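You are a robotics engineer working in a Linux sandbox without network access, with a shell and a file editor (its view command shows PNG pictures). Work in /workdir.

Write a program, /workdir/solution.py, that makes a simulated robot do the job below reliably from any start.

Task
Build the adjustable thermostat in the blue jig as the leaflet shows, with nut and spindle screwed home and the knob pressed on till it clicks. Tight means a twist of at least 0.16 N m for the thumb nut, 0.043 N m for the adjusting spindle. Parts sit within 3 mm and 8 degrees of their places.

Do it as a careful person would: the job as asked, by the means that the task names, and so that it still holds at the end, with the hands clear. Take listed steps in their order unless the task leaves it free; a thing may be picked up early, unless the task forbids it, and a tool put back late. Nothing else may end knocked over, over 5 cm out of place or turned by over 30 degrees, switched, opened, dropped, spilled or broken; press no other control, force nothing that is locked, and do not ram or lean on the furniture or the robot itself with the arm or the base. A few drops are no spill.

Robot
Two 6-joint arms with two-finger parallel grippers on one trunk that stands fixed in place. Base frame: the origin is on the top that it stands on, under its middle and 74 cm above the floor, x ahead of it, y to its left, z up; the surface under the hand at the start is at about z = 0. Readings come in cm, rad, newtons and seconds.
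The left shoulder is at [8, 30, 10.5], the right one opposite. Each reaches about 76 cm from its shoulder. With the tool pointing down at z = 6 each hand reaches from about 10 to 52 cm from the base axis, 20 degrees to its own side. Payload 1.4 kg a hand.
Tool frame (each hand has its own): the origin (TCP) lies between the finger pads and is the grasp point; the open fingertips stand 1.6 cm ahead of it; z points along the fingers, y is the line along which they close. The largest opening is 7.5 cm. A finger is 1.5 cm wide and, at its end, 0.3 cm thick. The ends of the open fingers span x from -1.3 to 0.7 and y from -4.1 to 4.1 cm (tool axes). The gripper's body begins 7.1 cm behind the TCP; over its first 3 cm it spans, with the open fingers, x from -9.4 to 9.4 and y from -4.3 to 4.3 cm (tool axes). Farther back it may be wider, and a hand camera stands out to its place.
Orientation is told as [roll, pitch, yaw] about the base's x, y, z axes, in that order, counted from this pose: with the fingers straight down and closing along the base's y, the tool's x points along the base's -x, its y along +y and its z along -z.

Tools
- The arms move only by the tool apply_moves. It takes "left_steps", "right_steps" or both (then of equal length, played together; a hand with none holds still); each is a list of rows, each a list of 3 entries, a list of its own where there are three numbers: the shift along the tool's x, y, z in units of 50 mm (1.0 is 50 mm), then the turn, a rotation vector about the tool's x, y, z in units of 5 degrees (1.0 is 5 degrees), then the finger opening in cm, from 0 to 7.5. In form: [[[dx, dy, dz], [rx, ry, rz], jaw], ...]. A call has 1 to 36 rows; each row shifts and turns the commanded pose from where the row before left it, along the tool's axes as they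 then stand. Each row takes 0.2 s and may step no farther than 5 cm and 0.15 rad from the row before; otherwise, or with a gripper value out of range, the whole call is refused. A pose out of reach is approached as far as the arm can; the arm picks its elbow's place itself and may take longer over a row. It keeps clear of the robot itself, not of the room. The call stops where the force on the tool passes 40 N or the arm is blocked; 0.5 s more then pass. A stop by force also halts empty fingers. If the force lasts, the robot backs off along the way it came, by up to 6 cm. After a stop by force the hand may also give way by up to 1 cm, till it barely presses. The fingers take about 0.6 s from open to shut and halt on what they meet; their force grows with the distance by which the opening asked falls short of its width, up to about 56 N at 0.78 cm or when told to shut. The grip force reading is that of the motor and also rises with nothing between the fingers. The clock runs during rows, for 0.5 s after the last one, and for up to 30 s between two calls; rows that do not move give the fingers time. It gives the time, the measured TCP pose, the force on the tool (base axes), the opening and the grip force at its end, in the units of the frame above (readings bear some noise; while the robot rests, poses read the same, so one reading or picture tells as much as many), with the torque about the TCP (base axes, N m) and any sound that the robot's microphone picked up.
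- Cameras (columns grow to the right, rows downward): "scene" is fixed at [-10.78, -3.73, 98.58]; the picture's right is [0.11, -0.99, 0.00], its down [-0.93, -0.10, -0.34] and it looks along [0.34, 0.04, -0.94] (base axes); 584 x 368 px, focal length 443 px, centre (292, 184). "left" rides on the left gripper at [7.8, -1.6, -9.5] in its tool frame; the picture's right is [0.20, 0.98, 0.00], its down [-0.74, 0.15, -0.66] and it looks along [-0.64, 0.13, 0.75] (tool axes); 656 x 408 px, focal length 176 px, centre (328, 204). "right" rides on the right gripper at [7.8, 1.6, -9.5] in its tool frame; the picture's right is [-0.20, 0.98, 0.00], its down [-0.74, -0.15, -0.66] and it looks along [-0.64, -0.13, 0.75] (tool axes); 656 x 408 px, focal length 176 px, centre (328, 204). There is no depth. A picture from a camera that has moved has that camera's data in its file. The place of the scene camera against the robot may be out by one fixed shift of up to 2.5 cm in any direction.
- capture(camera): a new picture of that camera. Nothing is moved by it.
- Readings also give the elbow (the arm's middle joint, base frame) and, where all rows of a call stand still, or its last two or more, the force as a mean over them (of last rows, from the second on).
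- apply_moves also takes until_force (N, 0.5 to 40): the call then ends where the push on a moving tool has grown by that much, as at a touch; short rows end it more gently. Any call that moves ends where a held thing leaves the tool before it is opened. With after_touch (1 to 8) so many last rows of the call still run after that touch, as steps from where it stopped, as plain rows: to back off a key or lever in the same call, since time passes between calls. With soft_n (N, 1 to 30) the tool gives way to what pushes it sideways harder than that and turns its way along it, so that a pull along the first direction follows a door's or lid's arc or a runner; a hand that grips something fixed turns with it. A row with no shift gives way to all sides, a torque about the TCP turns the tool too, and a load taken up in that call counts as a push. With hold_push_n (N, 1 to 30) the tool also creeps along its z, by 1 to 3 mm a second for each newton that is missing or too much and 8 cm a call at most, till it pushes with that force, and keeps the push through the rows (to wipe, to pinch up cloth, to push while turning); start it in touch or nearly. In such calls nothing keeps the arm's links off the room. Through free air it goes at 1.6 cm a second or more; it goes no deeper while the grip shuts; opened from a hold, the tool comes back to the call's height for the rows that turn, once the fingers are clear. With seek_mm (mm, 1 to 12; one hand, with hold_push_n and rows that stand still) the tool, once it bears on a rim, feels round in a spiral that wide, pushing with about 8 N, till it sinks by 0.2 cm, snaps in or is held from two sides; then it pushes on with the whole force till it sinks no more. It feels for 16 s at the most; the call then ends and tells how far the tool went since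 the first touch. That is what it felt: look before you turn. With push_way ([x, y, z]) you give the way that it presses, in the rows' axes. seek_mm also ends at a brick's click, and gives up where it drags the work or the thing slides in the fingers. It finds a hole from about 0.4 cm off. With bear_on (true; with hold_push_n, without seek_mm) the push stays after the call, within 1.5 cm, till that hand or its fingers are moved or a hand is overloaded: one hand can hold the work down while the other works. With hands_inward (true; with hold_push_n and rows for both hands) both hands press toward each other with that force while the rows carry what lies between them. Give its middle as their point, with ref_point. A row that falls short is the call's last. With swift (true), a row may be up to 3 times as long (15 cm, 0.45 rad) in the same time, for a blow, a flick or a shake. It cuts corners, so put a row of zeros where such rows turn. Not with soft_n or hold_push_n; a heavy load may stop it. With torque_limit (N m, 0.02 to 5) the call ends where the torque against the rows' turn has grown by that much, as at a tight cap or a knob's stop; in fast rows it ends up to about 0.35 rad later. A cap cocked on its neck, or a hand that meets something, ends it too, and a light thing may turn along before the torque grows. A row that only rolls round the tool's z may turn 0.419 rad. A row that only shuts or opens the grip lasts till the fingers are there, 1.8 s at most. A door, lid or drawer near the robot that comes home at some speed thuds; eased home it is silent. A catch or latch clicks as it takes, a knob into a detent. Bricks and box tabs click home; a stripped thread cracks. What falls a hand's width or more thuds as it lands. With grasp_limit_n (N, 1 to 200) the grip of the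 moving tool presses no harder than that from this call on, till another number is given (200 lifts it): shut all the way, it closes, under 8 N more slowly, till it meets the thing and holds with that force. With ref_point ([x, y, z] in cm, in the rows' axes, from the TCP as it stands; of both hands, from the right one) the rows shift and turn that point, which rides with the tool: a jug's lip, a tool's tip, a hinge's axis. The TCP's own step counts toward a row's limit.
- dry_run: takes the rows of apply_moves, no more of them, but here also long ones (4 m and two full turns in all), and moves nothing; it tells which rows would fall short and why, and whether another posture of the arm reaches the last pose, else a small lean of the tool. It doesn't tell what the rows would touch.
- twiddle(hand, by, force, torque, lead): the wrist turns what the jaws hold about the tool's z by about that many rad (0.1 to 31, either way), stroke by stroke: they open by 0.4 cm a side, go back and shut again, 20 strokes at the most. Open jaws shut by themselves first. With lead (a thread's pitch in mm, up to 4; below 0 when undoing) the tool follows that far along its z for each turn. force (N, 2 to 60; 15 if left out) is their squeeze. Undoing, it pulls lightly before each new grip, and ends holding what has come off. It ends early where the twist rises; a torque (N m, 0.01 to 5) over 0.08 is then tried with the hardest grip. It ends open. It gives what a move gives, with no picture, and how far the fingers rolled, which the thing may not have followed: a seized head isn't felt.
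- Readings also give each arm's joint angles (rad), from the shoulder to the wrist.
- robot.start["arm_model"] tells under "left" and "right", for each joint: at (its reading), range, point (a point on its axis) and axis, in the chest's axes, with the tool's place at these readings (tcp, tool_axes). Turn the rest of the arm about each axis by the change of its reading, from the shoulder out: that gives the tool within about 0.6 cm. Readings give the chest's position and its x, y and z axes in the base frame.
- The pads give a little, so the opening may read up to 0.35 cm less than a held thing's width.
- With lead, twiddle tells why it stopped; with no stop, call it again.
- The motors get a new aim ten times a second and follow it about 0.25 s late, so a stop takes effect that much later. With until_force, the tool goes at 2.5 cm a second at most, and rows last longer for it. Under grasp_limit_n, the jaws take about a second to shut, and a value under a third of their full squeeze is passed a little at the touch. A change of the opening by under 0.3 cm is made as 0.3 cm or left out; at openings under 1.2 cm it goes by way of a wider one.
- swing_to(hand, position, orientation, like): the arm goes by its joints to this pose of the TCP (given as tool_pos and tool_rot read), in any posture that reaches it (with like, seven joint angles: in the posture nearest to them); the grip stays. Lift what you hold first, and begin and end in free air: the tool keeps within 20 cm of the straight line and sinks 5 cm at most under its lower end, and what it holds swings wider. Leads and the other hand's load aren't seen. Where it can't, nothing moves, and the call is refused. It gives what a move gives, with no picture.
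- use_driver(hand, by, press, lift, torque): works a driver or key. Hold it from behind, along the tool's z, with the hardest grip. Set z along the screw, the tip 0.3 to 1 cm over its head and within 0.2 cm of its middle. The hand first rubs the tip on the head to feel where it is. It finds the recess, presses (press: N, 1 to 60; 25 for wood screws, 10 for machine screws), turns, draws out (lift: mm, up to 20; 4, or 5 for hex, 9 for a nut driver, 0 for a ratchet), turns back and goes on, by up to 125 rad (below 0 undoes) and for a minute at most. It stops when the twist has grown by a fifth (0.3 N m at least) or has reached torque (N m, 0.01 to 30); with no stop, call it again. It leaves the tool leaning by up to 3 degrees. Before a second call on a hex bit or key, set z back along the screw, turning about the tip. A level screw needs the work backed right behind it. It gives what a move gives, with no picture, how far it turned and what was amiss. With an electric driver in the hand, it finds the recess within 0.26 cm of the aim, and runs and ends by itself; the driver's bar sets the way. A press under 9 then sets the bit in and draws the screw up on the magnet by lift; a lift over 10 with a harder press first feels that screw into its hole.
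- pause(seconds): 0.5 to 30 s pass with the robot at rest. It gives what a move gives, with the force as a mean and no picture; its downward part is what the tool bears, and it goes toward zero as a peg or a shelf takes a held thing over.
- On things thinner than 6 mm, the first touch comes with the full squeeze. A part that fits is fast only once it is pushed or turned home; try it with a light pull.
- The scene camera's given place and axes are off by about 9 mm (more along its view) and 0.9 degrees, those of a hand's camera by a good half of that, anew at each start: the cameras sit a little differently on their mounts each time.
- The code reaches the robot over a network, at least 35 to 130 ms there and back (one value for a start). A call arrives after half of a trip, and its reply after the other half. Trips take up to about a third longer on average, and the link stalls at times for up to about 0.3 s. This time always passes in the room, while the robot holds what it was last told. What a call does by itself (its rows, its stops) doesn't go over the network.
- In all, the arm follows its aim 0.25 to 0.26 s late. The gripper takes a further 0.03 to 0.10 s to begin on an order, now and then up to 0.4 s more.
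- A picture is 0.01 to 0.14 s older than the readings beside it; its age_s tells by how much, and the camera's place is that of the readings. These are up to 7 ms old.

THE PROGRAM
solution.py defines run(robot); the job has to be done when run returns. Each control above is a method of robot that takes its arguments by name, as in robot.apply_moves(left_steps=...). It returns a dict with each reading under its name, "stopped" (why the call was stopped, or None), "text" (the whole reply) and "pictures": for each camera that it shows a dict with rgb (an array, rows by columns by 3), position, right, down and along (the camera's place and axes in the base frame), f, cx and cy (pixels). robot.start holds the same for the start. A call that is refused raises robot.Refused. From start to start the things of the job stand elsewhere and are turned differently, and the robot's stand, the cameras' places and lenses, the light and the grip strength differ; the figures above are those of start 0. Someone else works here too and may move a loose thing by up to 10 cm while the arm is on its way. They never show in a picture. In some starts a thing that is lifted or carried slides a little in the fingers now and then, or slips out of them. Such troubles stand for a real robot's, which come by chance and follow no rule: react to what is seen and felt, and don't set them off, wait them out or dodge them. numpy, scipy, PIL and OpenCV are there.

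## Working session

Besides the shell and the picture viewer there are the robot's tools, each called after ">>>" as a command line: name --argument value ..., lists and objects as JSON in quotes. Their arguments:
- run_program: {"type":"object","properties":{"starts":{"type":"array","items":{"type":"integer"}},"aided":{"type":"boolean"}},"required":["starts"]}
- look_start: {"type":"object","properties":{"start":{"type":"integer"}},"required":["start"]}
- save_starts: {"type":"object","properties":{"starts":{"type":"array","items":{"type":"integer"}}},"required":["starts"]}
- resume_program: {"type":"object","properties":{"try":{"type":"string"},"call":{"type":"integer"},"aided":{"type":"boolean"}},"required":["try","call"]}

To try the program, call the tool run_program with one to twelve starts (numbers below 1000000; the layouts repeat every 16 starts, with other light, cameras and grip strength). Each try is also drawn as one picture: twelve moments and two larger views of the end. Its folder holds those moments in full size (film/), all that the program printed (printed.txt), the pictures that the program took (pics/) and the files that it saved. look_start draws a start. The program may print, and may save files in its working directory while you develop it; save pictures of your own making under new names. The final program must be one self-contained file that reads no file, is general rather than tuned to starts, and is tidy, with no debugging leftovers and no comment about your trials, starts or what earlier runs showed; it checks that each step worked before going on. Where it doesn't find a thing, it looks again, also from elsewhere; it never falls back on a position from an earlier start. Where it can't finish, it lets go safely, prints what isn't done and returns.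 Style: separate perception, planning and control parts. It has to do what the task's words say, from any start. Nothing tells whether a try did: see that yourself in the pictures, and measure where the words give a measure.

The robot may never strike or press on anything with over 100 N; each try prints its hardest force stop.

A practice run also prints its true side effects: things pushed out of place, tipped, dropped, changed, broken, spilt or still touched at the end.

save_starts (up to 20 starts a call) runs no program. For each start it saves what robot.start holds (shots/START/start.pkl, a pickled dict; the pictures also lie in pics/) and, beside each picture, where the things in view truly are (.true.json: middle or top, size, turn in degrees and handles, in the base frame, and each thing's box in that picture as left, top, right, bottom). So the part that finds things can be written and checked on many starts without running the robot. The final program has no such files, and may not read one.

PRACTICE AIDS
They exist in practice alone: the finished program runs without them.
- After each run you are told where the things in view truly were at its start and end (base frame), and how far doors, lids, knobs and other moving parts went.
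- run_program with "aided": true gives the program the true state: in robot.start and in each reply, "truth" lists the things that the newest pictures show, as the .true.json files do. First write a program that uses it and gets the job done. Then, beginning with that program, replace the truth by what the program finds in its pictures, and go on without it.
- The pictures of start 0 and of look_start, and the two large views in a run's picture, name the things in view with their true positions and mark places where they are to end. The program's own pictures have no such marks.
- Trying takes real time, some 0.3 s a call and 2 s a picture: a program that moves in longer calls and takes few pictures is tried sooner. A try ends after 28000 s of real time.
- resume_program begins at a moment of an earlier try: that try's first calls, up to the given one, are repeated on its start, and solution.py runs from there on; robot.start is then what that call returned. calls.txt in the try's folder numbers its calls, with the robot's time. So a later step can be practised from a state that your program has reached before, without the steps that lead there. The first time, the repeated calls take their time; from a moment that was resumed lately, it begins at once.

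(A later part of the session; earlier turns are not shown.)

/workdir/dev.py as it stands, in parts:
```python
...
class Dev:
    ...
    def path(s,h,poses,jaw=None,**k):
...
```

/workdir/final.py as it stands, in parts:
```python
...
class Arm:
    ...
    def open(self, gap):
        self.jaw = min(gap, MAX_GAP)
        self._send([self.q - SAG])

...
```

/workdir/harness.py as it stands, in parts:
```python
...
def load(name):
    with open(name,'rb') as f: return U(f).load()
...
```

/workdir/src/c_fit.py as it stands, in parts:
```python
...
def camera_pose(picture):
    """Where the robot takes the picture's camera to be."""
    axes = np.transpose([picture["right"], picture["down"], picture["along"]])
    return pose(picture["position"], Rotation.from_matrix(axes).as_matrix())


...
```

>>> run_program --starts '[61,62,63,64,65,66,67,68,69,70,71,72]' --aided false

```text
start 61: the program ran to its end; ended at 2534 s after 3732 calls; force stops 0; side effects: none; picture: runs/041_start61/film.png
truly, at the start (base frame, cm): thermostat bracket middle [10.0, -4.6, 2.1], turned -2.0 degrees; bimetal strip middle [20.4, 25.8, 1.8], turned -90.0 degrees; ceramic push pin middle [34.7, 11.5, 0.7], turned -55.0 degrees; square ceramic tube middle [37.3, -21.4, 1.0], turned -70.0 degrees; ceramic spacer middle [30.4, -12.6, 1.9], turned -93.0 degrees; copper contact blade middle [25.5, 26.0, 1.6], turned -90.0 degrees; ceramic spacer middle [25.2, -13.1, 1.9], turned -89.0 degrees; brass contact blade middle [29.2, 26.5, 1.4], turned -94.0 degrees; ceramic spacer middle [20.5, -18.4, 2.7], turned -90.0 degrees; steel bridge middle [33.6, 26.0, 1.8], turned -90.0 degrees; washer middle [25.3, -9.6, 2.5], turned -90.0 degrees; red stop ring middle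 [25.3, -18.4, 2.6], turned -90.0 degrees; thumb nut middle [32.5, -28.0, 0.6], turned -27.0 degrees; adjusting spindle middle [16.1, 8.4, 0.9], turned 73.0 degrees; black knob middle [9.1, -13.4, 0.9], turned 29.0 degrees; stiff-lead thermostat middle [32.6, -36.2, 4.7], turned -84.0 degrees
truly, at the end (base frame, cm): thermostat bracket middle [22.5, 6.0, 4.0], turned -90.0 degrees; bimetal strip middle [22.6, 6.3, 2.8], turned -88.0 degrees; ceramic spacer middle [22.5, 8.1, 3.6], turned 56.0 degrees; copper contact blade middle [22.5, 7.8, 3.3], turned -89.0 degrees; ceramic spacer middle [22.5, 8.1, 4.3], turned -164.0 degrees; brass contact blade middle [22.5, 7.3, 3.8], turned -90.0 degrees; ceramic spacer middle [22.5, 8.1, 2.8], turned -70.0 degrees; steel bridge middle [22.5, 5.6, 5.0], turned -91.0 degrees; red stop ring middle [22.5, 5.3, 7.6], turned -160.0 degrees; thumb nut middle [22.5, 8.1, 5.6], turned -145.0 degrees; adjusting spindle middle [22.5, 5.4, 6.6], turned -43.0 degrees; black knob middle [22.5, 5.4, 8.7], turned -32.0 degrees; stiff-lead thermostat middle [32.6, -36.2, 4.7], turned -84.0 degrees; stiff-lead thermostat middle [32.6, -42.3, 4.7], turned -103.0 degrees; stiff-lead thermostat middle [26.4, -36.1, 4.7], turned -77.0 degrees; stiff-lead thermostat middle [26.4, -42.4, 4.7], turned -97.0 degrees
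The thermostat is built.

start 62: the program ran to its end; ended at 4826 s after 5335 calls; force stops 0; side effects: none; picture: runs/041_start62/film.png
truly, at the start (base frame, cm): thermostat bracket middle [39.3, -5.3, 2.1], turned 77.0 degrees; bimetal strip middle [24.3, 20.3, 1.8], turned -91.0 degrees; ceramic push pin middle [27.2, -35.7, 0.7], turned 1.0 degrees; ceramic spacer middle [25.5, -14.6, 2.7], turned -90.0 degrees; copper contact blade middle [29.7, 20.6, 1.6], turned -89.0 degrees; ceramic spacer middle [35.3, -21.4, 1.9], turned -100.0 degrees; brass contact blade middle [33.7, 21.1, 1.4], turned -93.0 degrees; ceramic spacer middle [31.1, -18.5, 1.9], turned -89.0 degrees; steel bridge middle [38.0, 21.3, 1.8], turned -96.0 degrees; washer middle [36.1, -15.4, 1.7], turned -107.0 degrees; red stop ring middle [30.3, -23.4, 2.6], turned -90.0 degrees; thumb nut middle [17.1, -14.2, 0.6], turned 88.0 degrees; adjusting spindle middle [41.7, -20.1, 0.9], turned 5.0 degrees; black knob middle [32.4, 3.0, 0.9], turned -165.0 degrees; stiff-lead thermostat middle [37.6, -41.2, 4.7], turned -84.0 degrees; stiff-lead thermostat middle [31.4, -41.1, 4.7], turned -77.0 degrees
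truly, at the end (base frame, cm): thermostat bracket middle [27.5, 1.0, 4.0], turned -90.0 degrees; steel bridge middle [27.5, 0.7, 5.0], turned -90.0 degrees; thumb nut middle [27.5, 3.1, 5.6], turned -28.0 degrees; black knob middle [27.5, 0.4, 8.7], turned -138.0 degrees; stiff-lead thermostat middle [37.6, -41.2, 4.7], turned -84.0 degrees; stiff-lead thermostat middle [25.2, -41.0, 4.7], turned -94.0 degrees; thermostat leaflet middle [59.4, -5.2, 13.3], turned -100.0 degrees
Trying again to thread the tube on: the tube does not go onto the bracket.
Trying again to thread the tube on: the tube does not go onto the bracket.
Trying again to fit the tube: the tube does not go onto the bracket.
Trying again to fit the tube: the tube is not where it was.
The thermostat is built.

start 63: the program ran to its end; ended at 2565 s after 4208 calls; force stops 0; side effects: none; picture: runs/041_start63/film.png
truly, at the start (base frame, cm): thermostat bracket middle [9.0, -14.8, 2.1], turned -143.0 degrees; bimetal strip middle [20.4, 10.8, 1.8], turned -90.0 degrees; ceramic push pin middle [39.3, -20.6, 0.7], turned -150.0 degrees; square ceramic tube middle [28.7, -20.7, 1.0], turned -144.0 degrees; ceramic spacer middle [25.4, -28.1, 1.9], turned -96.0 degrees; copper contact blade middle [26.5, 10.2, 1.6], turned -84.0 degrees; ceramic spacer middle [31.0, -31.6, 1.9], turned -122.0 degrees; brass contact blade middle [30.2, 11.5, 1.4], turned -89.0 degrees; ceramic spacer middle [20.5, -33.4, 2.7], turned -90.0 degrees; steel bridge middle [33.6, 11.0, 1.8], turned -90.0 degrees; red stop ring middle [25.3, -33.4, 2.6], turned -90.0 degrees; thumb nut middle [26.2, -42.2, 0.6], turned -170.0 degrees; black knob middle [41.5, -14.9, 0.9], turned -77.0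 degrees; thermostat leaflet middle [55.5, -9.4, 13.3], turned -87.0 degrees; stiff-lead thermostat middle [32.6, -51.2, 4.7], turned -84.0 degrees; stiff-lead thermostat middle [26.4, -51.1, 4.7], turned -77.0 degrees
truly, at the end (base frame, cm): thermostat bracket middle [22.5, -9.0, 4.0], turned -90.0 degrees; bimetal strip middle [22.6, -8.7, 2.8], turned -85.0 degrees; ceramic spacer middle [22.5, -6.9, 3.6], turned -44.0 degrees; copper contact blade middle [22.5, -7.2, 3.3], turned -89.0 degrees; ceramic spacer middle [22.5, -7.0, 4.3], turned -21.0 degrees; brass contact blade middle [22.4, -7.7, 3.8], turned -89.0 degrees; ceramic spacer middle [22.5, -6.9, 2.8], turned -142.0 degrees; steel bridge middle [22.5, -9.4, 5.0], turned -90.0 degrees; red stop ring middle [22.5, -9.7, 7.6], turned -146.0 degrees; thumb nut middle [22.5, -6.9, 5.6], turned -147.0 degrees; adjusting spindle middle [22.5, -9.7, 6.6], turned 118.0 degrees; black knob middle [22.5, -9.7, 8.7], turned -119.0 degrees; thermostat leaflet middle [55.5, -9.4, 13.3], turned -87.0 degrees; stiff-lead thermostat middle [32.6, -51.2, 4.7], turned -84.0 degrees; stiff-lead thermostat middle [26.4, -51.1, 4.7], turned -77.0 degrees; stiff-lead thermostat middle [32.6, -57.3, 4.7], turned -103.0 degrees
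Trying again to fit the brass: the brass has slid too far up between the fingers.
Trying again to fit the spindle: the spindle is not where it was.
The thermostat is built.

start 64: the program ran to its end; ended at 2609 s after 3646 calls; force stops 0; side effects: none; picture: runs/041_start64/film.png
truly, at the start (base frame, cm): thermostat bracket middle [39.5, 21.9, 2.1], turned 18.0 degrees; bimetal strip middle [25.4, 30.6, 1.8], turned -95.0 degrees; ceramic push pin middle [41.7, 2.5, 0.7], turned 40.0 degrees; ceramic spacer middle [31.2, -9.3, 1.9], turned -90.0 degrees; copper contact blade middle [30.6, 30.4, 1.6], turned -86.0 degrees; ceramic spacer middle [25.5, -8.9, 2.7], turned -93.0 degrees; brass contact blade middle [35.0, 31.1, 1.4], turned -91.0 degrees; ceramic spacer middle [25.5, -13.4, 2.7], turned -90.0 degrees; steel bridge middle [39.8, 31.7, 1.8], turned -88.0 degrees; washer middle [34.1, -5.9, 1.7], turned -85.0 degrees; red stop ring middle [30.3, -13.4, 2.6], turned -90.0 degrees; thumb nut middle [30.7, 19.0, 0.6], turned -135.0 degrees; adjusting spindle middle [37.9, 6.4, 0.9], turned 70.0 degrees; black knob middle [15.3, -11.0, 0.9], turned -88.0 degrees; stiff-lead thermostat middle [37.6, -31.2, 4.7], turned -84.0 degrees; stiff-lead thermostat middle [37.6, -37.3, 4.7], turned -103.0 degrees
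truly, at the end (base frame, cm): thermostat bracket middle [27.5, 11.0, 4.0], turned -90.0 degrees; bimetal strip middle [27.7, 11.3, 2.8], turned -84.0 degrees; ceramic spacer middle [27.4, 13.0, 4.3], turned 46.0 degrees; copper contact blade middle [27.4, 12.8, 3.3], turned -88.0 degrees; ceramic spacer middle [27.4, 13.0, 3.6], turned -22.0 degrees; brass contact blade middle [27.4, 12.3, 3.8], turned -89.0 degrees; ceramic spacer middle [27.5, 13.1, 2.8], turned 94.0 degrees; steel bridge middle [27.4, 10.6, 5.0], turned -90.0 degrees; red stop ring middle [27.4, 10.3, 7.6], turned 131.0 degrees; thumb nut middle [27.5, 13.1, 5.6], turned -99.0 degrees; adjusting spindle middle [27.4, 10.3, 6.6], turned -60.0 degrees; black knob middle [27.4, 10.3, 8.7], turned -60.0 degrees; thermostat leaflet middle [57.0, 19.5, 13.3], turned -93.0 degrees; stiff-lead thermostat middle [37.6, -31.2, 4.7], turned -84.0 degrees; stiff-lead thermostat middle [37.6, -37.3, 4.7], turned -103.0 degrees; stiff-lead thermostat middle [31.4, -31.1, 4.7], turned -77.0 degrees
Trying again to fit the spindle: the spindle is not where it was.
All parts are fitted, but not in place any more: pin.

start 65: the program ran to its end; ended at 2530 s after 3557 calls; force stops 0; side effects: none; picture: runs/041_start65/film.png
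truly, at the start (base frame, cm): thermostat bracket middle [16.3, 1.2, 2.1], turned -23.0 degrees; bimetal strip middle [26.1, 21.0, 1.8], turned -90.0 degrees; ceramic push pin middle [37.7, -7.9, 0.7], turned 139.0 degrees; square ceramic tube middle [35.8, 18.3, 1.5], turned 12.0 degrees; ceramic spacer middle [30.4, -18.6, 1.9], turned -62.0 degrees; copper contact blade middle [30.9, 22.1, 1.6], turned -90.0 degrees; ceramic spacer middle [25.5, -19.0, 2.7], turned -90.0 degrees; brass contact blade middle [34.2, 20.8, 1.4], turned -90.0 degrees; ceramic spacer middle [25.5, -23.4, 2.7], turned -90.0 degrees; steel bridge middle [38.6, 21.0, 1.8], turned -90.0 degrees; washer middle [35.6, -16.9, 1.7], turned -106.0 degrees; red stop ring middle [30.3, -23.4, 2.6], turned -90.0 degrees; thumb nut middle [43.2, 4.9, 0.6], turned 73.0 degrees; adjusting spindle middle [32.9, -32.9, 0.9], turned 58.0 degrees; black knob middle [42.4, -31.6, 0.9], turned 43.0 degrees; stiff-lead thermostat middle [37.6, -41.2, 4.7], turned -84.0 degrees
truly, at the end (base frame, cm): thermostat bracket middle [27.5, 1.0, 4.0], turned -90.0 degrees; bimetal strip middle [27.6, 1.2, 2.8], turned -90.0 degrees; ceramic spacer middle [27.5, 3.0, 3.6], turned 30.0 degrees; copper contact blade middle [27.6, 2.8, 3.3], turned -89.0 degrees; ceramic spacer middle [27.6, 3.1, 2.8], turned -110.0 degrees; brass contact blade middle [27.5, 2.3, 3.8], turned -89.0 degrees; ceramic spacer middle [27.4, 3.0, 4.3], turned -97.0 degrees; steel bridge middle [27.5, 0.5, 5.0], turned -90.0 degrees; washer middle [27.0, 3.3, 5.4], turned 123.0 degrees; red stop ring middle [30.3, -23.4, 2.6], turned -90.0 degrees; thumb nut middle [43.2, 4.9, 0.6], turned 73.0 degrees; adjusting spindle middle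 [32.9, -32.9, 0.9], turned 58.0 degrees; black knob middle [42.4, -31.6, 0.9], turned 43.0 degrees; stiff-lead thermostat middle [37.6, -41.2, 4.7], turned -84.0 degrees; stiff-lead thermostat middle [31.4, -41.1, 4.7], turned -77.0 degrees; stiff-lead thermostat middle [37.6, -47.3, 4.7], turned -103.0 degrees
Trying again to fit the bimetal: the left arm was stopped: stopped in row 5 (left hand): the held thing left the tool; the commanded pose is now the measured one.
Trying again to fit the washer: the right arm was stopped: stopped in row 1 (right hand): the held thing left the tool; the commanded pose is now the measured one.
Stopped, as the washer is nowhere to be seen. Not done: washer, nut, spindle, ring, knob.

start 66: the program ran to its end; ended at 2685 s after 4563 calls; force stops 0; side effects: none; picture: runs/041_start66/film.png
truly, at the start (base frame, cm): thermostat bracket middle [12.1, 0.4, 2.1], turned 0.0 degrees; bimetal strip middle [20.4, 25.8, 1.8], turned -90.0 degrees; ceramic push pin middle [37.1, 17.5, 0.7], turned -155.0 degrees; square ceramic tube middle [23.5, 16.0, 1.0], turned -2.0 degrees; ceramic spacer middle [20.5, -9.6, 2.7], turned -90.0 degrees; copper contact blade middle [25.0, 25.7, 1.6], turned -85.0 degrees; ceramic spacer middle [20.5, -14.0, 2.7], turned -90.0 degrees; brass contact blade middle [30.4, 25.8, 1.4], turned -93.0 degrees; ceramic spacer middle [28.2, -14.1, 1.9], turned -73.0 degrees; steel bridge middle [34.5, 25.4, 1.8], turned -92.0 degrees; red stop ring middle [25.3, -18.4, 2.6], turned -90.0 degrees; thumb nut middle [28.9, -24.8, 0.6], turned -112.0 degrees; adjusting spindle middle [37.2, -16.3, 0.9], turned 143.0 degrees; black knob middle [31.4, 4.2, 0.9], turned -24.0 degrees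; stiff-lead thermostat middle [32.6, -36.2, 4.7], turned -84.0 degrees; stiff-lead thermostat middle [32.6, -42.3, 4.7], turned -103.0 degrees
truly, at the end (base frame, cm): thermostat bracket middle [22.5, 6.0, 4.0], turned -90.0 degrees; bimetal strip middle [22.5, 6.2, 2.8], turned -89.0 degrees; ceramic spacer middle [22.4, 8.1, 2.8], turned 149.0 degrees; copper contact blade middle [22.5, 7.9, 3.3], turned -91.0 degrees; ceramic spacer middle [22.5, 8.1, 4.3], turned 19.0 degrees; brass contact blade middle [22.5, 7.3, 3.8], turned -89.0 degrees; ceramic spacer middle [22.5, 8.1, 3.6], turned 8.0 degrees; steel bridge middle [22.4, 5.7, 5.0], turned -90.0 degrees; red stop ring middle [22.5, 5.4, 7.6], turned -161.0 degrees; thumb nut middle [22.5, 8.1, 5.6], turned -85.0 degrees; adjusting spindle middle [22.4, 5.4, 6.6], turned -137.0 degrees; black knob middle [22.4, 5.4, 8.7], turned -38.0 degrees; thermostat leaflet middle [53.8, 11.9, 13.3], turned -96.0 degrees; stiff-lead thermostat middle [20.2, -36.0, 4.7], turned -94.0 degrees; sleeving leaflet middle [52.9, -65.0, 13.3], turned -90.0 degrees
Trying again to fit the brass: the brass has slid too far up between the fingers.
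Trying again to fit the brass: the brass has slid too far up between the fingers.
The thermostat is built.

start 67: the program ran to its end; ended at 2409 s after 3832 calls; force stops 0; side effects: none; picture: runs/041_start67/film.png
truly, at the start (base frame, cm): thermostat bracket middle [41.6, -24.5, 2.1], turned -58.0 degrees; bimetal strip middle [20.9, 25.6, 1.8], turned -88.0 degrees; square ceramic tube middle [16.5, 0.5, 1.0], turned 48.0 degrees; ceramic spacer middle [20.5, -9.6, 2.7], turned -90.0 degrees; copper contact blade middle [24.6, 26.8, 1.6], turned -86.0 degrees; ceramic spacer middle [27.2, -14.2, 1.9], turned -75.0 degrees; brass contact blade middle [28.2, 26.5, 1.4], turned -90.0 degrees; ceramic spacer middle [20.5, -18.4, 2.7], turned -90.0 degrees; steel bridge middle [34.3, 25.9, 1.8], turned -85.0 degrees; washer middle [25.3, -9.6, 2.5], turned -90.0 degrees; red stop ring middle [25.3, -18.4, 2.6], turned -90.0 degrees; thumb nut middle [14.4, -24.2, 0.6], turned 17.0 degrees; adjusting spindle middle [32.3, 15.4, 0.9], turned 85.0 degrees; black knob middle [9.4, 13.3, 0.9], turned 143.0 degrees; stiff-lead thermostat middle [32.6, -36.2, 4.7], turned -84.0 degrees; stiff-lead thermostat middle [32.6, -42.3, 4.7], turned -103.0 degrees
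truly, at the end (base frame, cm): thermostat bracket middle [22.5, 6.0, 4.0], turned -90.0 degrees; bimetal strip middle [22.5, 6.2, 2.8], turned -89.0 degrees; ceramic spacer middle [22.6, 8.1, 2.8], turned 145.0 degrees; copper contact blade middle [22.5, 7.8, 3.3], turned -89.0 degrees; ceramic spacer middle [22.5, 8.0, 4.3], turned 49.0 degrees; brass contact blade middle [22.5, 7.3, 3.8], turned -89.0 degrees; ceramic spacer middle [22.5, 8.0, 3.6], turned -61.0 degrees; steel bridge middle [22.5, 5.6, 5.0], turned -90.0 degrees; red stop ring middle [22.5, 5.3, 7.6], turned -166.0 degrees; thumb nut middle [22.5, 8.1, 5.6], turned -30.0 degrees; adjusting spindle middle [22.5, 5.3, 6.6], turned -42.0 degrees; black knob middle [22.5, 5.3, 8.7], turned 112.0 degrees; stiff-lead thermostat middle [32.6, -36.2, 4.7], turned -84.0 degrees; stiff-lead thermostat middle [26.4, -36.1, 4.7], turned -77.0 degrees; stiff-lead thermostat middle [26.4, -42.4, 4.7], turned -97.0 degrees; thermostat leaflet middle [49.4, 4.2, 13.3], turned -86.0 degrees
The thermostat is built.

start 68: the program ran to its end; ended at 2271 s after 3812 calls; force stops 0; side effects: none; picture: runs/041_start68/film.png
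truly, at the start (base frame, cm): thermostat bracket middle [9.9, 12.4, 2.1], turned 90.0 degrees; bimetal strip middle [20.4, 30.8, 1.8], turned -90.0 degrees; ceramic spacer middle [20.5, -4.6, 2.7], turned -90.0 degrees; copper contact blade middle [24.5, 30.1, 1.6], turned -90.0 degrees; ceramic spacer middle [27.5, -8.2, 1.9], turned -105.0 degrees; brass contact blade middle [29.2, 30.7, 1.4], turned -99.0 degrees; ceramic spacer middle [20.5, -13.4, 2.7], turned -90.0 degrees; steel bridge middle [34.5, 31.4, 1.8], turned -81.0 degrees; red stop ring middle [25.3, -13.4, 2.6], turned -90.0 degrees; thumb nut middle [31.0, 4.5, 0.6], turned 163.0 degrees; adjusting spindle middle [32.0, 17.4, 0.9], turned 108.0 degrees; black knob middle [39.0, -20.9, 0.9], turned -50.0 degrees; stiff-lead thermostat middle [32.6, -31.2, 4.7], turned -84.0 degrees; stiff-lead thermostat middle [32.6, -37.3, 4.7], turned -103.0 degrees; stiff-lead thermostat middle [26.4, -31.1, 4.7], turned -77.0 degrees; stiff-lead thermostat middle [26.4, -37.4, 4.7], turned -97.0 degrees
truly, at the end (base frame, cm): thermostat bracket middle [22.5, 11.0, 4.0], turned -90.0 degrees; bimetal strip middle [22.6, 11.3, 2.8], turned -89.0 degrees; ceramic push pin middle [22.6, 9.0, 3.2], turned 84.0 degrees; ceramic spacer middle [22.5, 13.1, 4.3], turned -46.0 degrees; copper contact blade middle [22.5, 12.9, 3.3], turned -90.0 degrees; ceramic spacer middle [22.5, 13.1, 3.6], turned 27.0 degrees; brass contact blade middle [22.4, 12.4, 3.8], turned -91.0 degrees; ceramic spacer middle [22.5, 13.1, 2.8], turned 1.0 degrees; steel bridge middle [22.5, 10.6, 5.0], turned -90.0 degrees; washer middle [22.4, 13.1, 4.9], turned 2.0 degrees; red stop ring middle [22.4, 10.4, 7.6], turned 39.0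 degrees; thumb nut middle [22.5, 13.1, 5.6], turned 141.0 degrees; adjusting spindle middle [22.5, 10.3, 6.6], turned -42.0 degrees; black knob middle [22.5, 10.4, 8.7], turned 9.0 degrees; thermostat leaflet middle [51.5, 9.8, 13.3], turned -102.0 degrees; stiff-lead thermostat middle [32.6, -31.2, 4.7], turned -84.0 degrees
The thermostat is built.

start 69: the program ran to its end; ended at 3222 s after 4722 calls; force stops 0; side effects: none; picture: runs/041_start69/film.png
truly, at the start (base frame, cm): thermostat bracket middle [43.5, -3.5, 2.1], turned -86.0 degrees; bimetal strip middle [25.2, 20.7, 1.8], turned -91.0 degrees; ceramic spacer middle [25.5, -14.6, 2.7], turned -90.0 degrees; copper contact blade middle [29.8, 21.0, 1.6], turned -90.0 degrees; ceramic spacer middle [27.8, -18.7, 1.9], turned -96.0 degrees; brass contact blade middle [34.4, 20.9, 1.4], turned -92.0 degrees; ceramic spacer middle [34.8, -23.2, 1.9], turned -52.0 degrees; steel bridge middle [38.5, 21.3, 1.8], turned -84.0 degrees; washer middle [33.9, -18.7, 1.7], turned -76.0 degrees; red stop ring middle [30.3, -23.4, 2.6], turned -90.0 degrees; thumb nut middle [22.9, 10.3, 0.6], turned 13.0 degrees; adjusting spindle middle [39.3, 9.8, 0.9], turned -35.0 degrees; black knob middle [34.6, -4.3, 0.9], turned 62.0 degrees; stiff-lead thermostat middle [37.6, -41.2, 4.7], turned -84.0 degrees; stiff-lead thermostat middle [31.4, -41.1, 4.7], turned -77.0 degrees; stiff-lead thermostat middle [37.6, -47.3, 4.7], turned -103.0 degrees
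truly, at the end (base frame, cm): thermostat bracket middle [27.5, 1.0, 4.0], turned -90.0 degrees; bimetal strip middle [27.5, 1.2, 2.8], turned -89.0 degrees; ceramic push pin middle [27.5, -1.0, 3.2], turned -92.0 degrees; ceramic spacer middle [27.5, 3.1, 2.8], turned -43.0 degrees; copper contact blade middle [27.4, 2.8, 3.3], turned -88.0 degrees; ceramic spacer middle [27.4, 3.0, 4.3], turned -99.0 degrees; brass contact blade middle [27.5, 2.3, 3.8], turned -88.0 degrees; ceramic spacer middle [27.5, 3.1, 3.6], turned -63.0 degrees; steel bridge middle [27.4, 0.6, 5.0], turned -90.0 degrees; washer middle [27.4, 3.1, 4.9], turned -164.0 degrees; red stop ring middle [27.5, 0.4, 7.6], turned -148.0 degrees; thumb nut middle [27.5, 3.1, 5.6], turned 73.0 degrees; adjusting spindle middle [27.4, 0.3, 6.6], turned 55.0 degrees; black knob middle [27.4, 0.4, 8.7], turned 79.0 degrees; stiff-lead thermostat middle [37.6, -41.2, 4.7], turned -84.0 degrees; stiff-lead thermostat middle [31.4, -41.1, 4.7], turned -77.0 degrees
Trying again to fit the bimetal: the fingers missed the bimetal.
Trying again to thread the tube on: the tube does not go onto the bracket.
Trying again to thread the tube on: the tube does not go onto the bracket.
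Trying again to fit the tube: the tube does not go onto the bracket.
The thermostat is built.

start 70: the program ran to its end; ended at 2427 s after 3988 calls; force stops 0; side effects: none; picture: runs/041_start70/film.png
truly, at the start (base frame, cm): thermostat bracket middle [41.9, -8.8, 2.1], turned -61.0 degrees; bimetal strip middle [25.4, 20.8, 1.8], turned -90.0 degrees; square ceramic tube middle [16.9, -16.3, 1.0], turned 91.0 degrees; ceramic spacer middle [30.4, -18.5, 1.9], turned -98.0 degrees; copper contact blade middle [29.1, 20.5, 1.6], turned -95.0 degrees; ceramic spacer middle [25.5, -19.0, 2.7], turned -90.0 degrees; brass contact blade middle [34.2, 20.8, 1.4], turned -90.0 degrees; ceramic spacer middle [34.4, -22.9, 1.9], turned -93.0 degrees; steel bridge middle [38.9, 21.6, 1.8], turned -101.0 degrees; washer middle [33.8, -18.5, 1.7], turned -90.0 degrees; red stop ring middle [30.3, -23.4, 2.6], turned -90.0 degrees; thumb nut middle [44.7, -0.7, 0.6], turned 144.0 degrees; adjusting spindle middle [18.7, 11.2, 0.9], turned -52.0 degrees; black knob middle [33.3, -5.9, 0.9], turned 63.0 degrees; stiff-lead thermostat middle [37.6, -41.2, 4.7], turned -84.0 degrees; stiff-lead thermostat middle [31.4, -41.1, 4.7], turned -77.0 degrees
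truly, at the end (base frame, cm): thermostat bracket middle [27.5, 1.0, 4.0], turned -90.0 degrees; bimetal strip middle [27.5, 1.2, 2.8], turned -90.0 degrees; ceramic spacer middle [27.5, 3.0, 3.6], turned -124.0 degrees; copper contact blade middle [27.5, 2.8, 3.3], turned -89.0 degrees; ceramic spacer middle [27.5, 3.0, 2.8], turned -153.0 degrees; brass contact blade middle [27.5, 2.4, 3.8], turned -89.0 degrees; ceramic spacer middle [27.5, 3.0, 4.3], turned -142.0 degrees; steel bridge middle [27.4, 0.6, 5.0], turned -90.0 degrees; washer middle [27.4, 3.1, 4.9], turned 53.0 degrees; red stop ring middle [27.4, 0.3, 7.6], turned 57.0 degrees; thumb nut middle [27.5, 3.1, 5.6], turned 108.0 degrees; adjusting spindle middle [27.4, 0.3, 6.6], turned -162.0 degrees; black knob middle [27.4, 0.3, 8.7], turned 78.0 degrees; stiff-lead thermostat middle [37.6, -41.2, 4.7], turned -84.0 degrees; stiff-lead thermostat middle [31.4, -41.1, 4.7], turned -77.0 degrees; stiff-lead thermostat middle [37.6, -47.3, 4.7], turned -103.0 degrees
Trying again to fit the bimetal: the fingers missed the bimetal.
Trying again to fit the spacer: the spacer is not where it was.
The thermostat is built.

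start 71: the program ran to its end; ended at 3548 s after 5156 calls; force stops 0; side effects: none; picture: runs/041_start71/film.png
truly, at the start (base frame, cm): thermostat bracket middle [11.8, 5.9, 2.1], turned -4.0 degrees; bimetal strip middle [19.5, 20.5, 1.8], turned -84.0 degrees; ceramic push pin middle [37.0, 1.1, 0.7], turned -6.0 degrees; square ceramic tube middle [33.6, 14.5, 1.0], turned -137.0 degrees; ceramic spacer middle [20.5, -14.6, 2.7], turned -90.0 degrees; copper contact blade middle [23.2, 19.8, 1.6], turned -91.0 degrees; ceramic spacer middle [29.3, -22.0, 1.9], turned -92.0 degrees; brass contact blade middle [28.6, 21.5, 1.4], turned -90.0 degrees; ceramic spacer middle [23.7, -18.7, 1.9], turned -119.0 degrees; steel bridge middle [34.2, 22.0, 1.8], turned -86.0 degrees; washer middle [30.6, -16.8, 1.7], turned -107.0 degrees; red stop ring middle [25.3, -23.4, 2.6], turned -90.0 degrees; thumb nut middle [40.6, -19.8, 0.6], turned -171.0 degrees; adjusting spindle middle [16.5, -24.5, 0.9], turned 51.0 degrees; black knob middle [19.8, -32.4, 0.9], turned -50.0 degrees; stiff-lead thermostat middle [32.6, -41.2, 4.7], turned -84.0 degrees
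truly, at the end (base frame, cm): thermostat bracket middle [22.5, 1.0, 4.0], turned -90.0 degrees; bimetal strip middle [22.5, 1.2, 2.8], turned -89.0 degrees; ceramic spacer middle [22.5, 3.1, 3.6], turned -102.0 degrees; copper contact blade middle [22.5, 2.8, 3.3], turned -90.0 degrees; ceramic spacer middle [22.5, 3.0, 4.3], turned 60.0 degrees; brass contact blade middle [22.5, 2.3, 3.8], turned -88.0 degrees; ceramic spacer middle [22.5, 3.1, 2.8], turned -170.0 degrees; steel bridge middle [22.5, 0.6, 5.0], turned -90.0 degrees; red stop ring middle [22.5, 0.3, 7.6], turned -58.0 degrees; thumb nut middle [22.5, 3.1, 5.6], turned 174.0 degrees; adjusting spindle middle [22.5, 0.3, 6.6], turned -79.0 degrees; black knob middle [22.5, 0.3, 8.7], turned -34.0 degrees; stiff-lead thermostat middle [32.6, -41.2, 4.7], turned -84.0 degrees; stiff-lead thermostat middle [26.4, -41.1, 4.7], turned -77.0 degrees; stiff-lead thermostat middle [32.6, -47.3, 4.7], turned -103.0 degrees; thermostat leaflet middle [56.1, 3.9, 13.3], turned -86.0 degrees
Trying again to thread the tube on: the tube does not go onto the bracket.
Trying again to thread the tube on: the tube does not go onto the bracket.
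Trying again to fit the tube: the tube does not go onto the bracket.
Trying again to fit the brass: the brass has slid too far up between the fingers.
The thermostat is built.

start 72: the program ran to its end; ended at 2441 s after 3663 calls; force stops 0; side effects: none; picture: runs/041_start72/film.png
truly, at the start (base frame, cm): thermostat bracket middle [37.3, -7.5, 2.1], turned 107.0 degrees; bimetal strip middle [19.3, 25.6, 1.8], turned -87.0 degrees; square ceramic tube middle [16.2, -19.4, 1.0], turned 45.0 degrees; ceramic spacer middle [25.8, -14.2, 1.9], turned -109.0 degrees; copper contact blade middle [24.5, 25.5, 1.6], turned -92.0 degrees; ceramic spacer middle [20.5, -14.0, 2.7], turned -90.0 degrees; brass contact blade middle [29.2, 25.8, 1.4], turned -90.0 degrees; ceramic spacer middle [20.5, -18.4, 2.7], turned -90.0 degrees; steel bridge middle [34.0, 25.2, 1.8], turned -94.0 degrees; washer middle [24.3, -10.5, 1.7], turned -79.0 degrees; red stop ring middle [25.3, -18.4, 2.6], turned -90.0 degrees; thumb nut middle [11.4, 14.1, 0.6], turned -165.0 degrees; adjusting spindle middle [29.2, 11.3, 0.9], turned 179.0 degrees; black knob middle [35.9, 2.7, 0.9], turned 101.0 degrees; stiff-lead thermostat middle [32.6, -36.2, 4.7], turned -84.0 degrees; stiff-lead thermostat middle [32.6, -42.3, 4.7], turned -103.0 degrees
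truly, at the end (base frame, cm): thermostat bracket middle [22.5, 6.0, 4.0], turned -90.0 degrees; bimetal strip middle [22.6, 6.3, 2.8], turned -88.0 degrees; ceramic spacer middle [22.5, 8.2, 3.6], turned 109.0 degrees; copper contact blade middle [22.5, 7.9, 3.3], turned -89.0 degrees; ceramic spacer middle [22.5, 8.1, 2.8], turned -5.0 degrees; brass contact blade middle [22.5, 7.5, 3.8], turned -90.0 degrees; ceramic spacer middle [22.5, 8.1, 4.3], turned 169.0 degrees; steel bridge middle [22.5, 5.6, 5.0], turned -90.0 degrees; red stop ring middle [22.5, 5.4, 7.6], turned -154.0 degrees; thumb nut middle [22.5, 8.1, 5.6], turned 153.0 degrees; adjusting spindle middle [22.5, 5.4, 6.6], turned 153.0 degrees; black knob middle [22.5, 5.4, 8.7], turned 90.0 degrees; stiff-lead thermostat middle [32.6, -36.2, 4.7], turned -84.0 degrees; stiff-lead thermostat middle [32.6, -42.3, 4.7], turned -103.0 degrees; stiff-lead thermostat middle [26.4, -36.1, 4.7], turned -77.0 degrees; thermostat leaflet middle [55.7, 6.1, 13.3], turned -83.0 degrees
The thermostat is built.
```

```bash
cd /workdir; ls runs/041_start64 runs/041_start64/film; ls runs/041_start64/pics | wc -l; ls runs/041_start64/pics | tail -6; cat runs/041_start64/printed.txt; diff solution.py old/solution_040.py && echo same
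```

```text
runs/041_start64:
calls.txt
film
film.png
pics
printed.txt
solution.py

runs/041_start64/film:
00_0s.png
01_49s.png
02_127s.png
03_217s.png
04_427s.png
05_657s.png
06_896s.png
07_1102s.png
08_1513s.png
09_1859s.png
10_2415s.png
11_2609s.png
978
922_right.json
922_right.png
930_right.json
930_right.png
934_right.json
934_right.png
Trying again to fit the spindle: the spindle is not where it was.
All parts are fitted, but not in place any more: pin.
same
```

View /workdir/runs/041_start64/film.png

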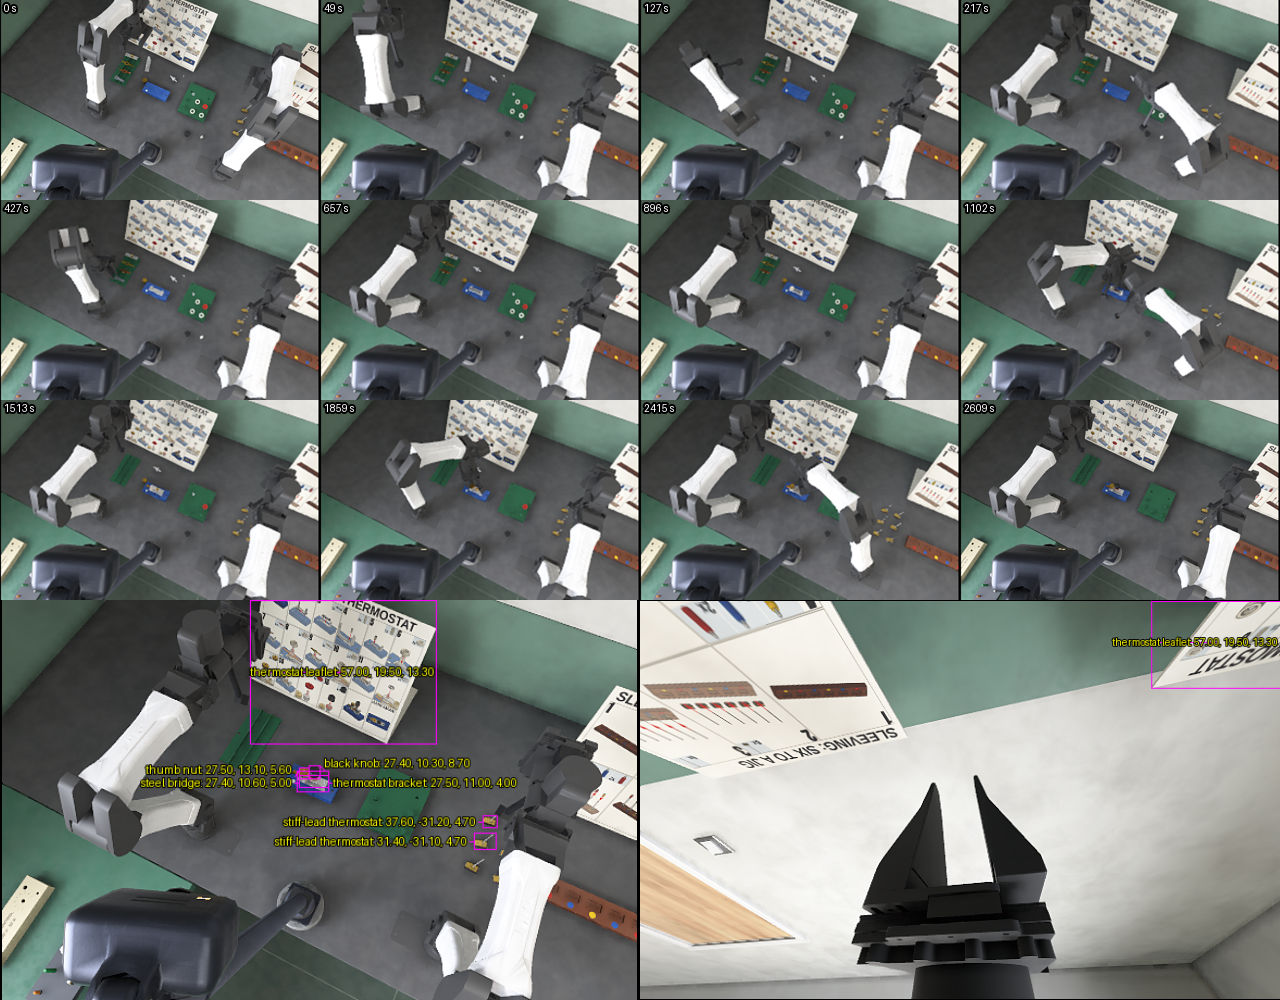

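```bash
cd /workdir; cat runs/041_start64/pics/934_right.json; echo; cat > crops.py <<'EOF'
"""crops.py RUN x y z first last [cols half scale maxn] -> v/m.png: crops of the hand pictures round a point"""
import sys,glob,json,os,cv2,numpy as np
run=sys.argv[1]; P=np.array(list(map(float,sys.argv[2:5]))); a,b=int(sys.argv[5]),int(sys.argv[6])
cols,half,scale,maxn=(list(map(int,sys.argv[7:]))+[6,50,2,24][len(sys.argv[7:]):])
side=os.environ.get('SIDE','')
out=[]
for f in sorted(glob.glob(f'runs/{run}/pics/*.png'),key=lambda f:int(os.path.basename(f).split('_')[0])):
    n=int(os.path.basename(f).split('_')[0])
    if not a<=n<=b or 'scene' in f or side not in os.path.basename(f): continue
    j=json.load(open(f[:-4]+'.json')); j=j.get('camera',j) if isinstance(j.get('camera'),dict) else j
    d=P-np.array(j['position']); z=d@j['along']
    if z<3 or np.linalg.norm(d)>24: continue
    x,y=j['cx']+j['f']*(d@j['right'])/z,j['cy']+j['f']*(d@j['down'])/z
    if not(0<x<656 and 0<y<408): continue
    out.append((n,f,x,y))
if len(out)>maxn: out=[out[int(i)] for i in np.linspace(0,len(out)-1,maxn)]
ims=[]
for n,f,x,y in out:
    im=cv2.imread(f); x=int(np.clip(x,half,656-half)); y=int(np.clip(y,half,408-half))
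    c=cv2.resize(im[y-half:y+half,x-half:x+half][::-1,::-1],None,fx=scale,fy=scale,interpolation=cv2.INTER_CUBIC)
    cv2.putText(c,os.path.basename(f)[:-4],(3,13),0,.45,(0,255,255),1); ims.append(c)
while len(ims)%cols: ims.append(ims[0]*0)
cv2.imwrite('v/m.png',np.vstack([np.hstack(ims[i:i+cols]) for i in range(0,len(ims),cols)])); print(len(out))
EOF
ls runs/041_start64/pics | sed 's/_.*//' | sort -n | uniq | tail -3; python3 crops.py 041_start64 27.5 9.5 3.5 1000 3700 6 36 3 30
```

```text
{"position": [22.02, 7.41, 9.51], "right": [0.3516, 0.9195, 0.1753], "down": [0.2755, -0.2806, 0.9194], "along": [0.8947, -0.275, -0.352], "f": 176.2, "cx": 328.0, "cy": 204.0, "age_s": 0.053}
3696
3703
3704
30
```

View /workdir/v/m.png

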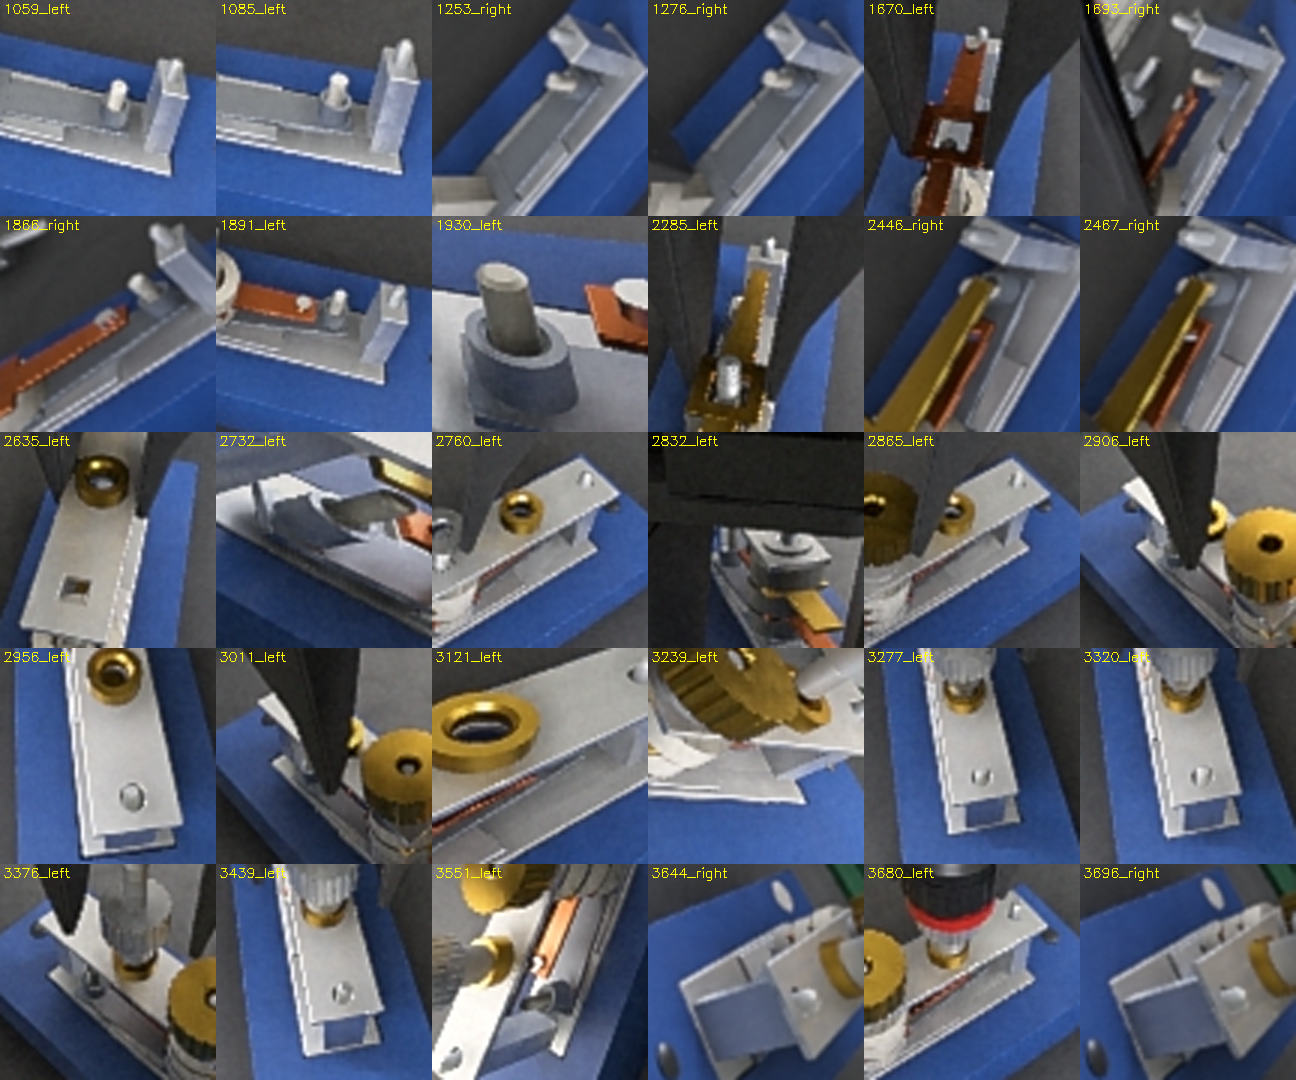

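```bash
cd /workdir; for d in runs/039_start*; do echo "== $d $(grep 'DONE bimetal' $d/log.txt | cut -d' ' -f5-8) final $(grep -o "('bimetal', [^)]*)" $d/log.txt | tail -1)"; awk '/PICKED/{p=$4} /MOVED bimetal/{print "   ",p,$0}' $d/log.txt | cut -c1-130 | head -6; done; grep -n "bimetal\|tube\|\"bracket\"" src/b_models.py; sed -n '/^def blade/,/^SHAPES/p' src/b_models.py | head -80
```

```text
== runs/039_start49 T[27.5, 1.3, 2.8] -89/0 final ('bimetal', [27.6, 1.3, 2.8], -89.0, 0)
== runs/039_start50 T[22.5, 6.2, 2.8] -90/0 final ('bimetal', [22.6, 6.2, 2.8], -89.0, 0)
    pin [992 650s] MOVED bimetal [ 22.5   6.2   2.8 -90.    0. ] -> [ 22.6   6.2   2.8 -88.    0. ]
== runs/039_start51 T[22.6, 6.2, 2.8] -90/0 final ('bimetal', [22.6, 6.3, 2.8], -89.0, 0)
    tube [1682 918s] MOVED bimetal [ 22.6   6.2   2.8 -90.    0. ] -> [ 22.6   6.2   2.8 -88.    0. ]
    nut [3561 1933s] MOVED bimetal [ 22.6   6.2   2.8 -88.    0. ] -> [ 22.6   6.3   2.8 -90.    0. ]
    spindle [3840 2858s] MOVED bimetal [ 22.6   6.3   2.8 -90.    0. ] -> [ 22.6   6.2   2.8 -89.    2. ]
    spindle [3848 2872s] MOVED bimetal [ 22.6   6.2   2.8 -89.    2. ] -> [ 22.5   6.2   2.8 -89.    0. ]
== runs/039_start52 T[22.4, 11.3, 2.8] -90/0 final ('bimetal', [22.5, 11.3, 2.8], -90.0, 0)
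    pin [1670 837s] MOVED bimetal [ 22.4  11.3   2.8 -90.    0. ] -> [ 22.5  11.3   2.8 -88.    0. ]
    nut [4103 3180s] MOVED bimetal [ 22.5  11.3   2.8 -88.    0. ] -> [ 22.5  11.3   2.8 -91.    0. ]
== runs/039_start53 T[27.4, 1.2, 2.8] -90/0 final ('bimetal', [27.5, 1.2, 2.8], -89.0, 0)
    pin [979 601s] MOVED bimetal [ 27.4   1.2   2.8 -90.    0. ] -> [ 27.5   1.3   2.8 -88.    1. ]
== runs/039_start54 T[27.5, 1.2, 2.8] -89/0 final ('bimetal', [27.6, 1.2, 2.8], -88.0, 0)
    pin [894 563s] MOVED bimetal [ 27.5   1.2   2.8 -89.    0. ] -> [ 27.5   1.2   2.8 -87.    0. ]
    nut [3124 2007s] MOVED bimetal [ 27.5   1.2   2.8 -87.    0. ] -> [ 27.6   1.3   2.9 -86.    2. ]
    nut [3137 2090s] MOVED bimetal [ 27.6   1.3   2.9 -86.    2. ] -> [ 27.5   1.3   2.8 -87.    0. ]
== runs/039_start55 T[22.5, 1.2, 2.8] -89/0 final ('bimetal', [22.6, 1.3, 2.8], -86.0, 0)
    pin [1648 1371s] MOVED bimetal [ 22.5   1.2   2.8 -89.    0. ] -> [ 22.6   1.2   2.8 -87.    1. ]
    spindle [3782 3344s] MOVED bimetal [ 22.6   1.2   2.8 -87.    1. ] -> [ 22.7   1.2   2.8 -85.    1. ]
== runs/039_start56 T[22.6, 6.2, 2.8] -89/0 final ('bimetal', [22.6, 6.2, 2.8], -88.0, 0)
    pin [1213 708s] MOVED bimetal [ 22.6   6.2   2.8 -89.    0. ] -> [ 22.6   6.3   2.8 -87.    0. ]
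    nut [3304 2659s] MOVED bimetal [ 22.6   6.3   2.8 -87.    0. ] -> [ 22.6   6.3   2.8 -89.    0. ]
== runs/039_start57 T[22.4, 16.3, 2.8] -91/0 final ('bimetal', [22.5, 16.2, 2.8], -90.0, 0)
    pin [1051 759s] MOVED bimetal [ 22.4  16.3   2.8 -91.    0. ] -> [ 22.5  16.2   2.8 -89.    0. ]
== runs/039_start58 T[27.4, 1.2, 2.8] -90/0 final ('bimetal', [29.9, 9.5, 0.9], -25.0, 0)
    nut [3314 3302s] MOVED bimetal [ 27.4   1.2   2.8 -90.    0. ] -> [  25.     2.6    3.1 -161.     0. ]
    nut [3317 3324s] MOVED bimetal [  25.     2.6    3.1 -161.     0. ] -> [  25.1    2.5    3.1 -164.     0. ]
    nut [3331 3404s] MOVED bimetal [  25.1    2.5    3.1 -164.     0. ] -> [27.6  7.9  3.   8.   2. ]
    nut [3334 3418s] MOVED bimetal [27.6  7.9  3.   8.   2. ] -> [29.   6.   3.3  8.  96. ]
    nut [3350 3462s] MOVED bimetal [29.   6.   3.3  8.  96. ] -> [28.8  6.2  3.3 -1.  95. ]
    nut [3367 3520s] MOVED bimetal [28.8  6.2  3.3 -1.  95. ] -> [28.8  7.2  3.2  0.  92. ]
== runs/039_start59 T[27.5, -3.8, 2.8] -90/0 final ('bimetal', [27.5, -3.8, 2.8], -90.0, 0)
    pin [964 576s] MOVED bimetal [ 27.5  -3.8   2.8 -90.    0. ] -> [ 27.5  -3.8   2.8 -89.    2. ]
    pin [972 583s] MOVED bimetal [ 27.5  -3.8   2.8 -89.    2. ] -> [ 27.5  -3.7   2.8 -90.    0. ]
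== runs/039_start60 T[22.5, 6.3, 2.8] -92/0 final ('bimetal', [22.4, 6.2, 2.8], -91.0, 0)
    pin [1007 679s] MOVED bimetal [ 22.5   6.3   2.8 -92.    0. ] -> [ 22.5   6.2   2.8 -90.    1. ]
    pin [1014 686s] MOVED bimetal [ 22.5   6.2   2.8 -90.    1. ] -> [ 22.5   6.3   2.8 -92.    0. ]
56:    ("bracket", 0.08, [block(-3.7, 3.7, -1.1, 1.1, 0, 0.29, "steel"), block(-3.2, 0.58, -1.0, 1.0, 0.29, PAD_TOP, "steel"),
61:    ("bimetal", 0.08, blade("zinc", 0.3, (4.6, 0.65, 0.55))
74:    ("tube", 0.06, [square(0, 0, 0.425, 0, 2.08, "white", [square(0, 0, 0.286, 0, 2.08)])]),
91:BLADES = ("bimetal", "copper", "brass")
93:REVERSIBLE = ("spacer", "washer", "ring", "pin", "tube")
97:MARKS = {"nut": (0, 0.6), "knob": (0, 0.39), "copper": (3.1, 0.2), "brass": (3.1, 0.2), "bimetal": (CUP_X, 0.4),
100:TUMBLES = {"bracket": ["left", "right"], "nut": ["flipped", "lying"], "knob": ["flipped", "lying"], "pin": ["lying"],
101:           "tube": ["lying"], **{name: ["flipped"] for name in PLATES}}
def blade(paint, hole, arm, tail=None):
    pieces = [square(0, 0, 0.9, 0, PLATE, paint, [square(0, 0, hole, 0, PLATE)]), taper(0.9, *arm, 0, PLATE, paint)]
    return pieces + ([taper(-3.0, -0.9, tail, tail, 0, PLATE, paint)] if tail else [])


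def annulus(paint, radius, bore, height):
    return [disc(0, 0, radius, 0, height, paint, [disc(0, 0, bore, 0, height)])]


def finger(side):
    """One finger; y counts from its pad.  Sections are (z, near x, far x, inner y, outer y)."""
    sections = ((TIP, TIP_NEAR, TIP_FAR, 0.0, 0.28), (-1.1, 0.75, -2.78, 0.067, 0.75),
                (-5.47, 0.75, -6.0, 0.356, 2.57), (-6.1, 0.75, -7.7, 0.42, 2.58))
    rings = [[(near, side * inner, z), (far, side * inner, z), (far, side * outer, z), (near, side * outer, z)]
             for z, near, far, inner, outer in sections]
    faces = [(0, 1, 2, 3), (4, 5, 6, 7), (0, 1, 5, 4), (1, 2, 6, 5), (2, 3, 7, 6), (3, 0, 4, 7)]
    return Shape([Hull(a + b, faces, "hand") for a, b in zip(rings, rings[1:])], 0.15)


SHAPES = {name: Shape(pieces, step) for name, step, pieces in (
```

```bash
cd /workdir; tail -1 runs/041_start65/calls.txt; ls runs/041_start65/pics | sed 's/_.*//' | sort -n | uniq | tail -150 | tr '\n' ' '; python3 crops.py 041_start65 27.4 3.1 5.5 2600 3700 6 36 3 30
```

```text
3557 2529.9 s swing_to
2706 2707 2713 2714 2783 2785 2787 2791 2793 2806 2807 2810 2811 2812 2813 2816 2817 2819 2820 2825 2826 2831 2832 2837 2838 2846 2847 2964 2966 2969 2972 2974 2984 2985 2988 2989 2990 2991 2997 2998 3003 3004 3010 3011 3017 3018 3042 3044 3046 3055 3064 3073 3075 3089 3090 3092 3093 3094 3095 3098 3099 3102 3103 3124 3130 3136 3145 3149 3157 3162 3166 3174 3182 3190 3195 3201 3207 3212 3217 3223 3228 3233 3239 3243 3248 3253 3261 3266 3272 3277 3282 3287 3293 3299 3304 3311 3316 3320 3325 3332 3337 3342 3350 3354 3362 3370 3379 3384 3389 3394 3400 3407 3412 3418 3423 3428 3434 3440 3445 3450 3456 3461 3468 3473 3477 3482 3490 3494 3499 3505 3510 3516 3521 3526 3531 3537 3542 3549 3555 3563 3568 3577 3582 3591 3596 3601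 3605 3613 3619 3627 30
```

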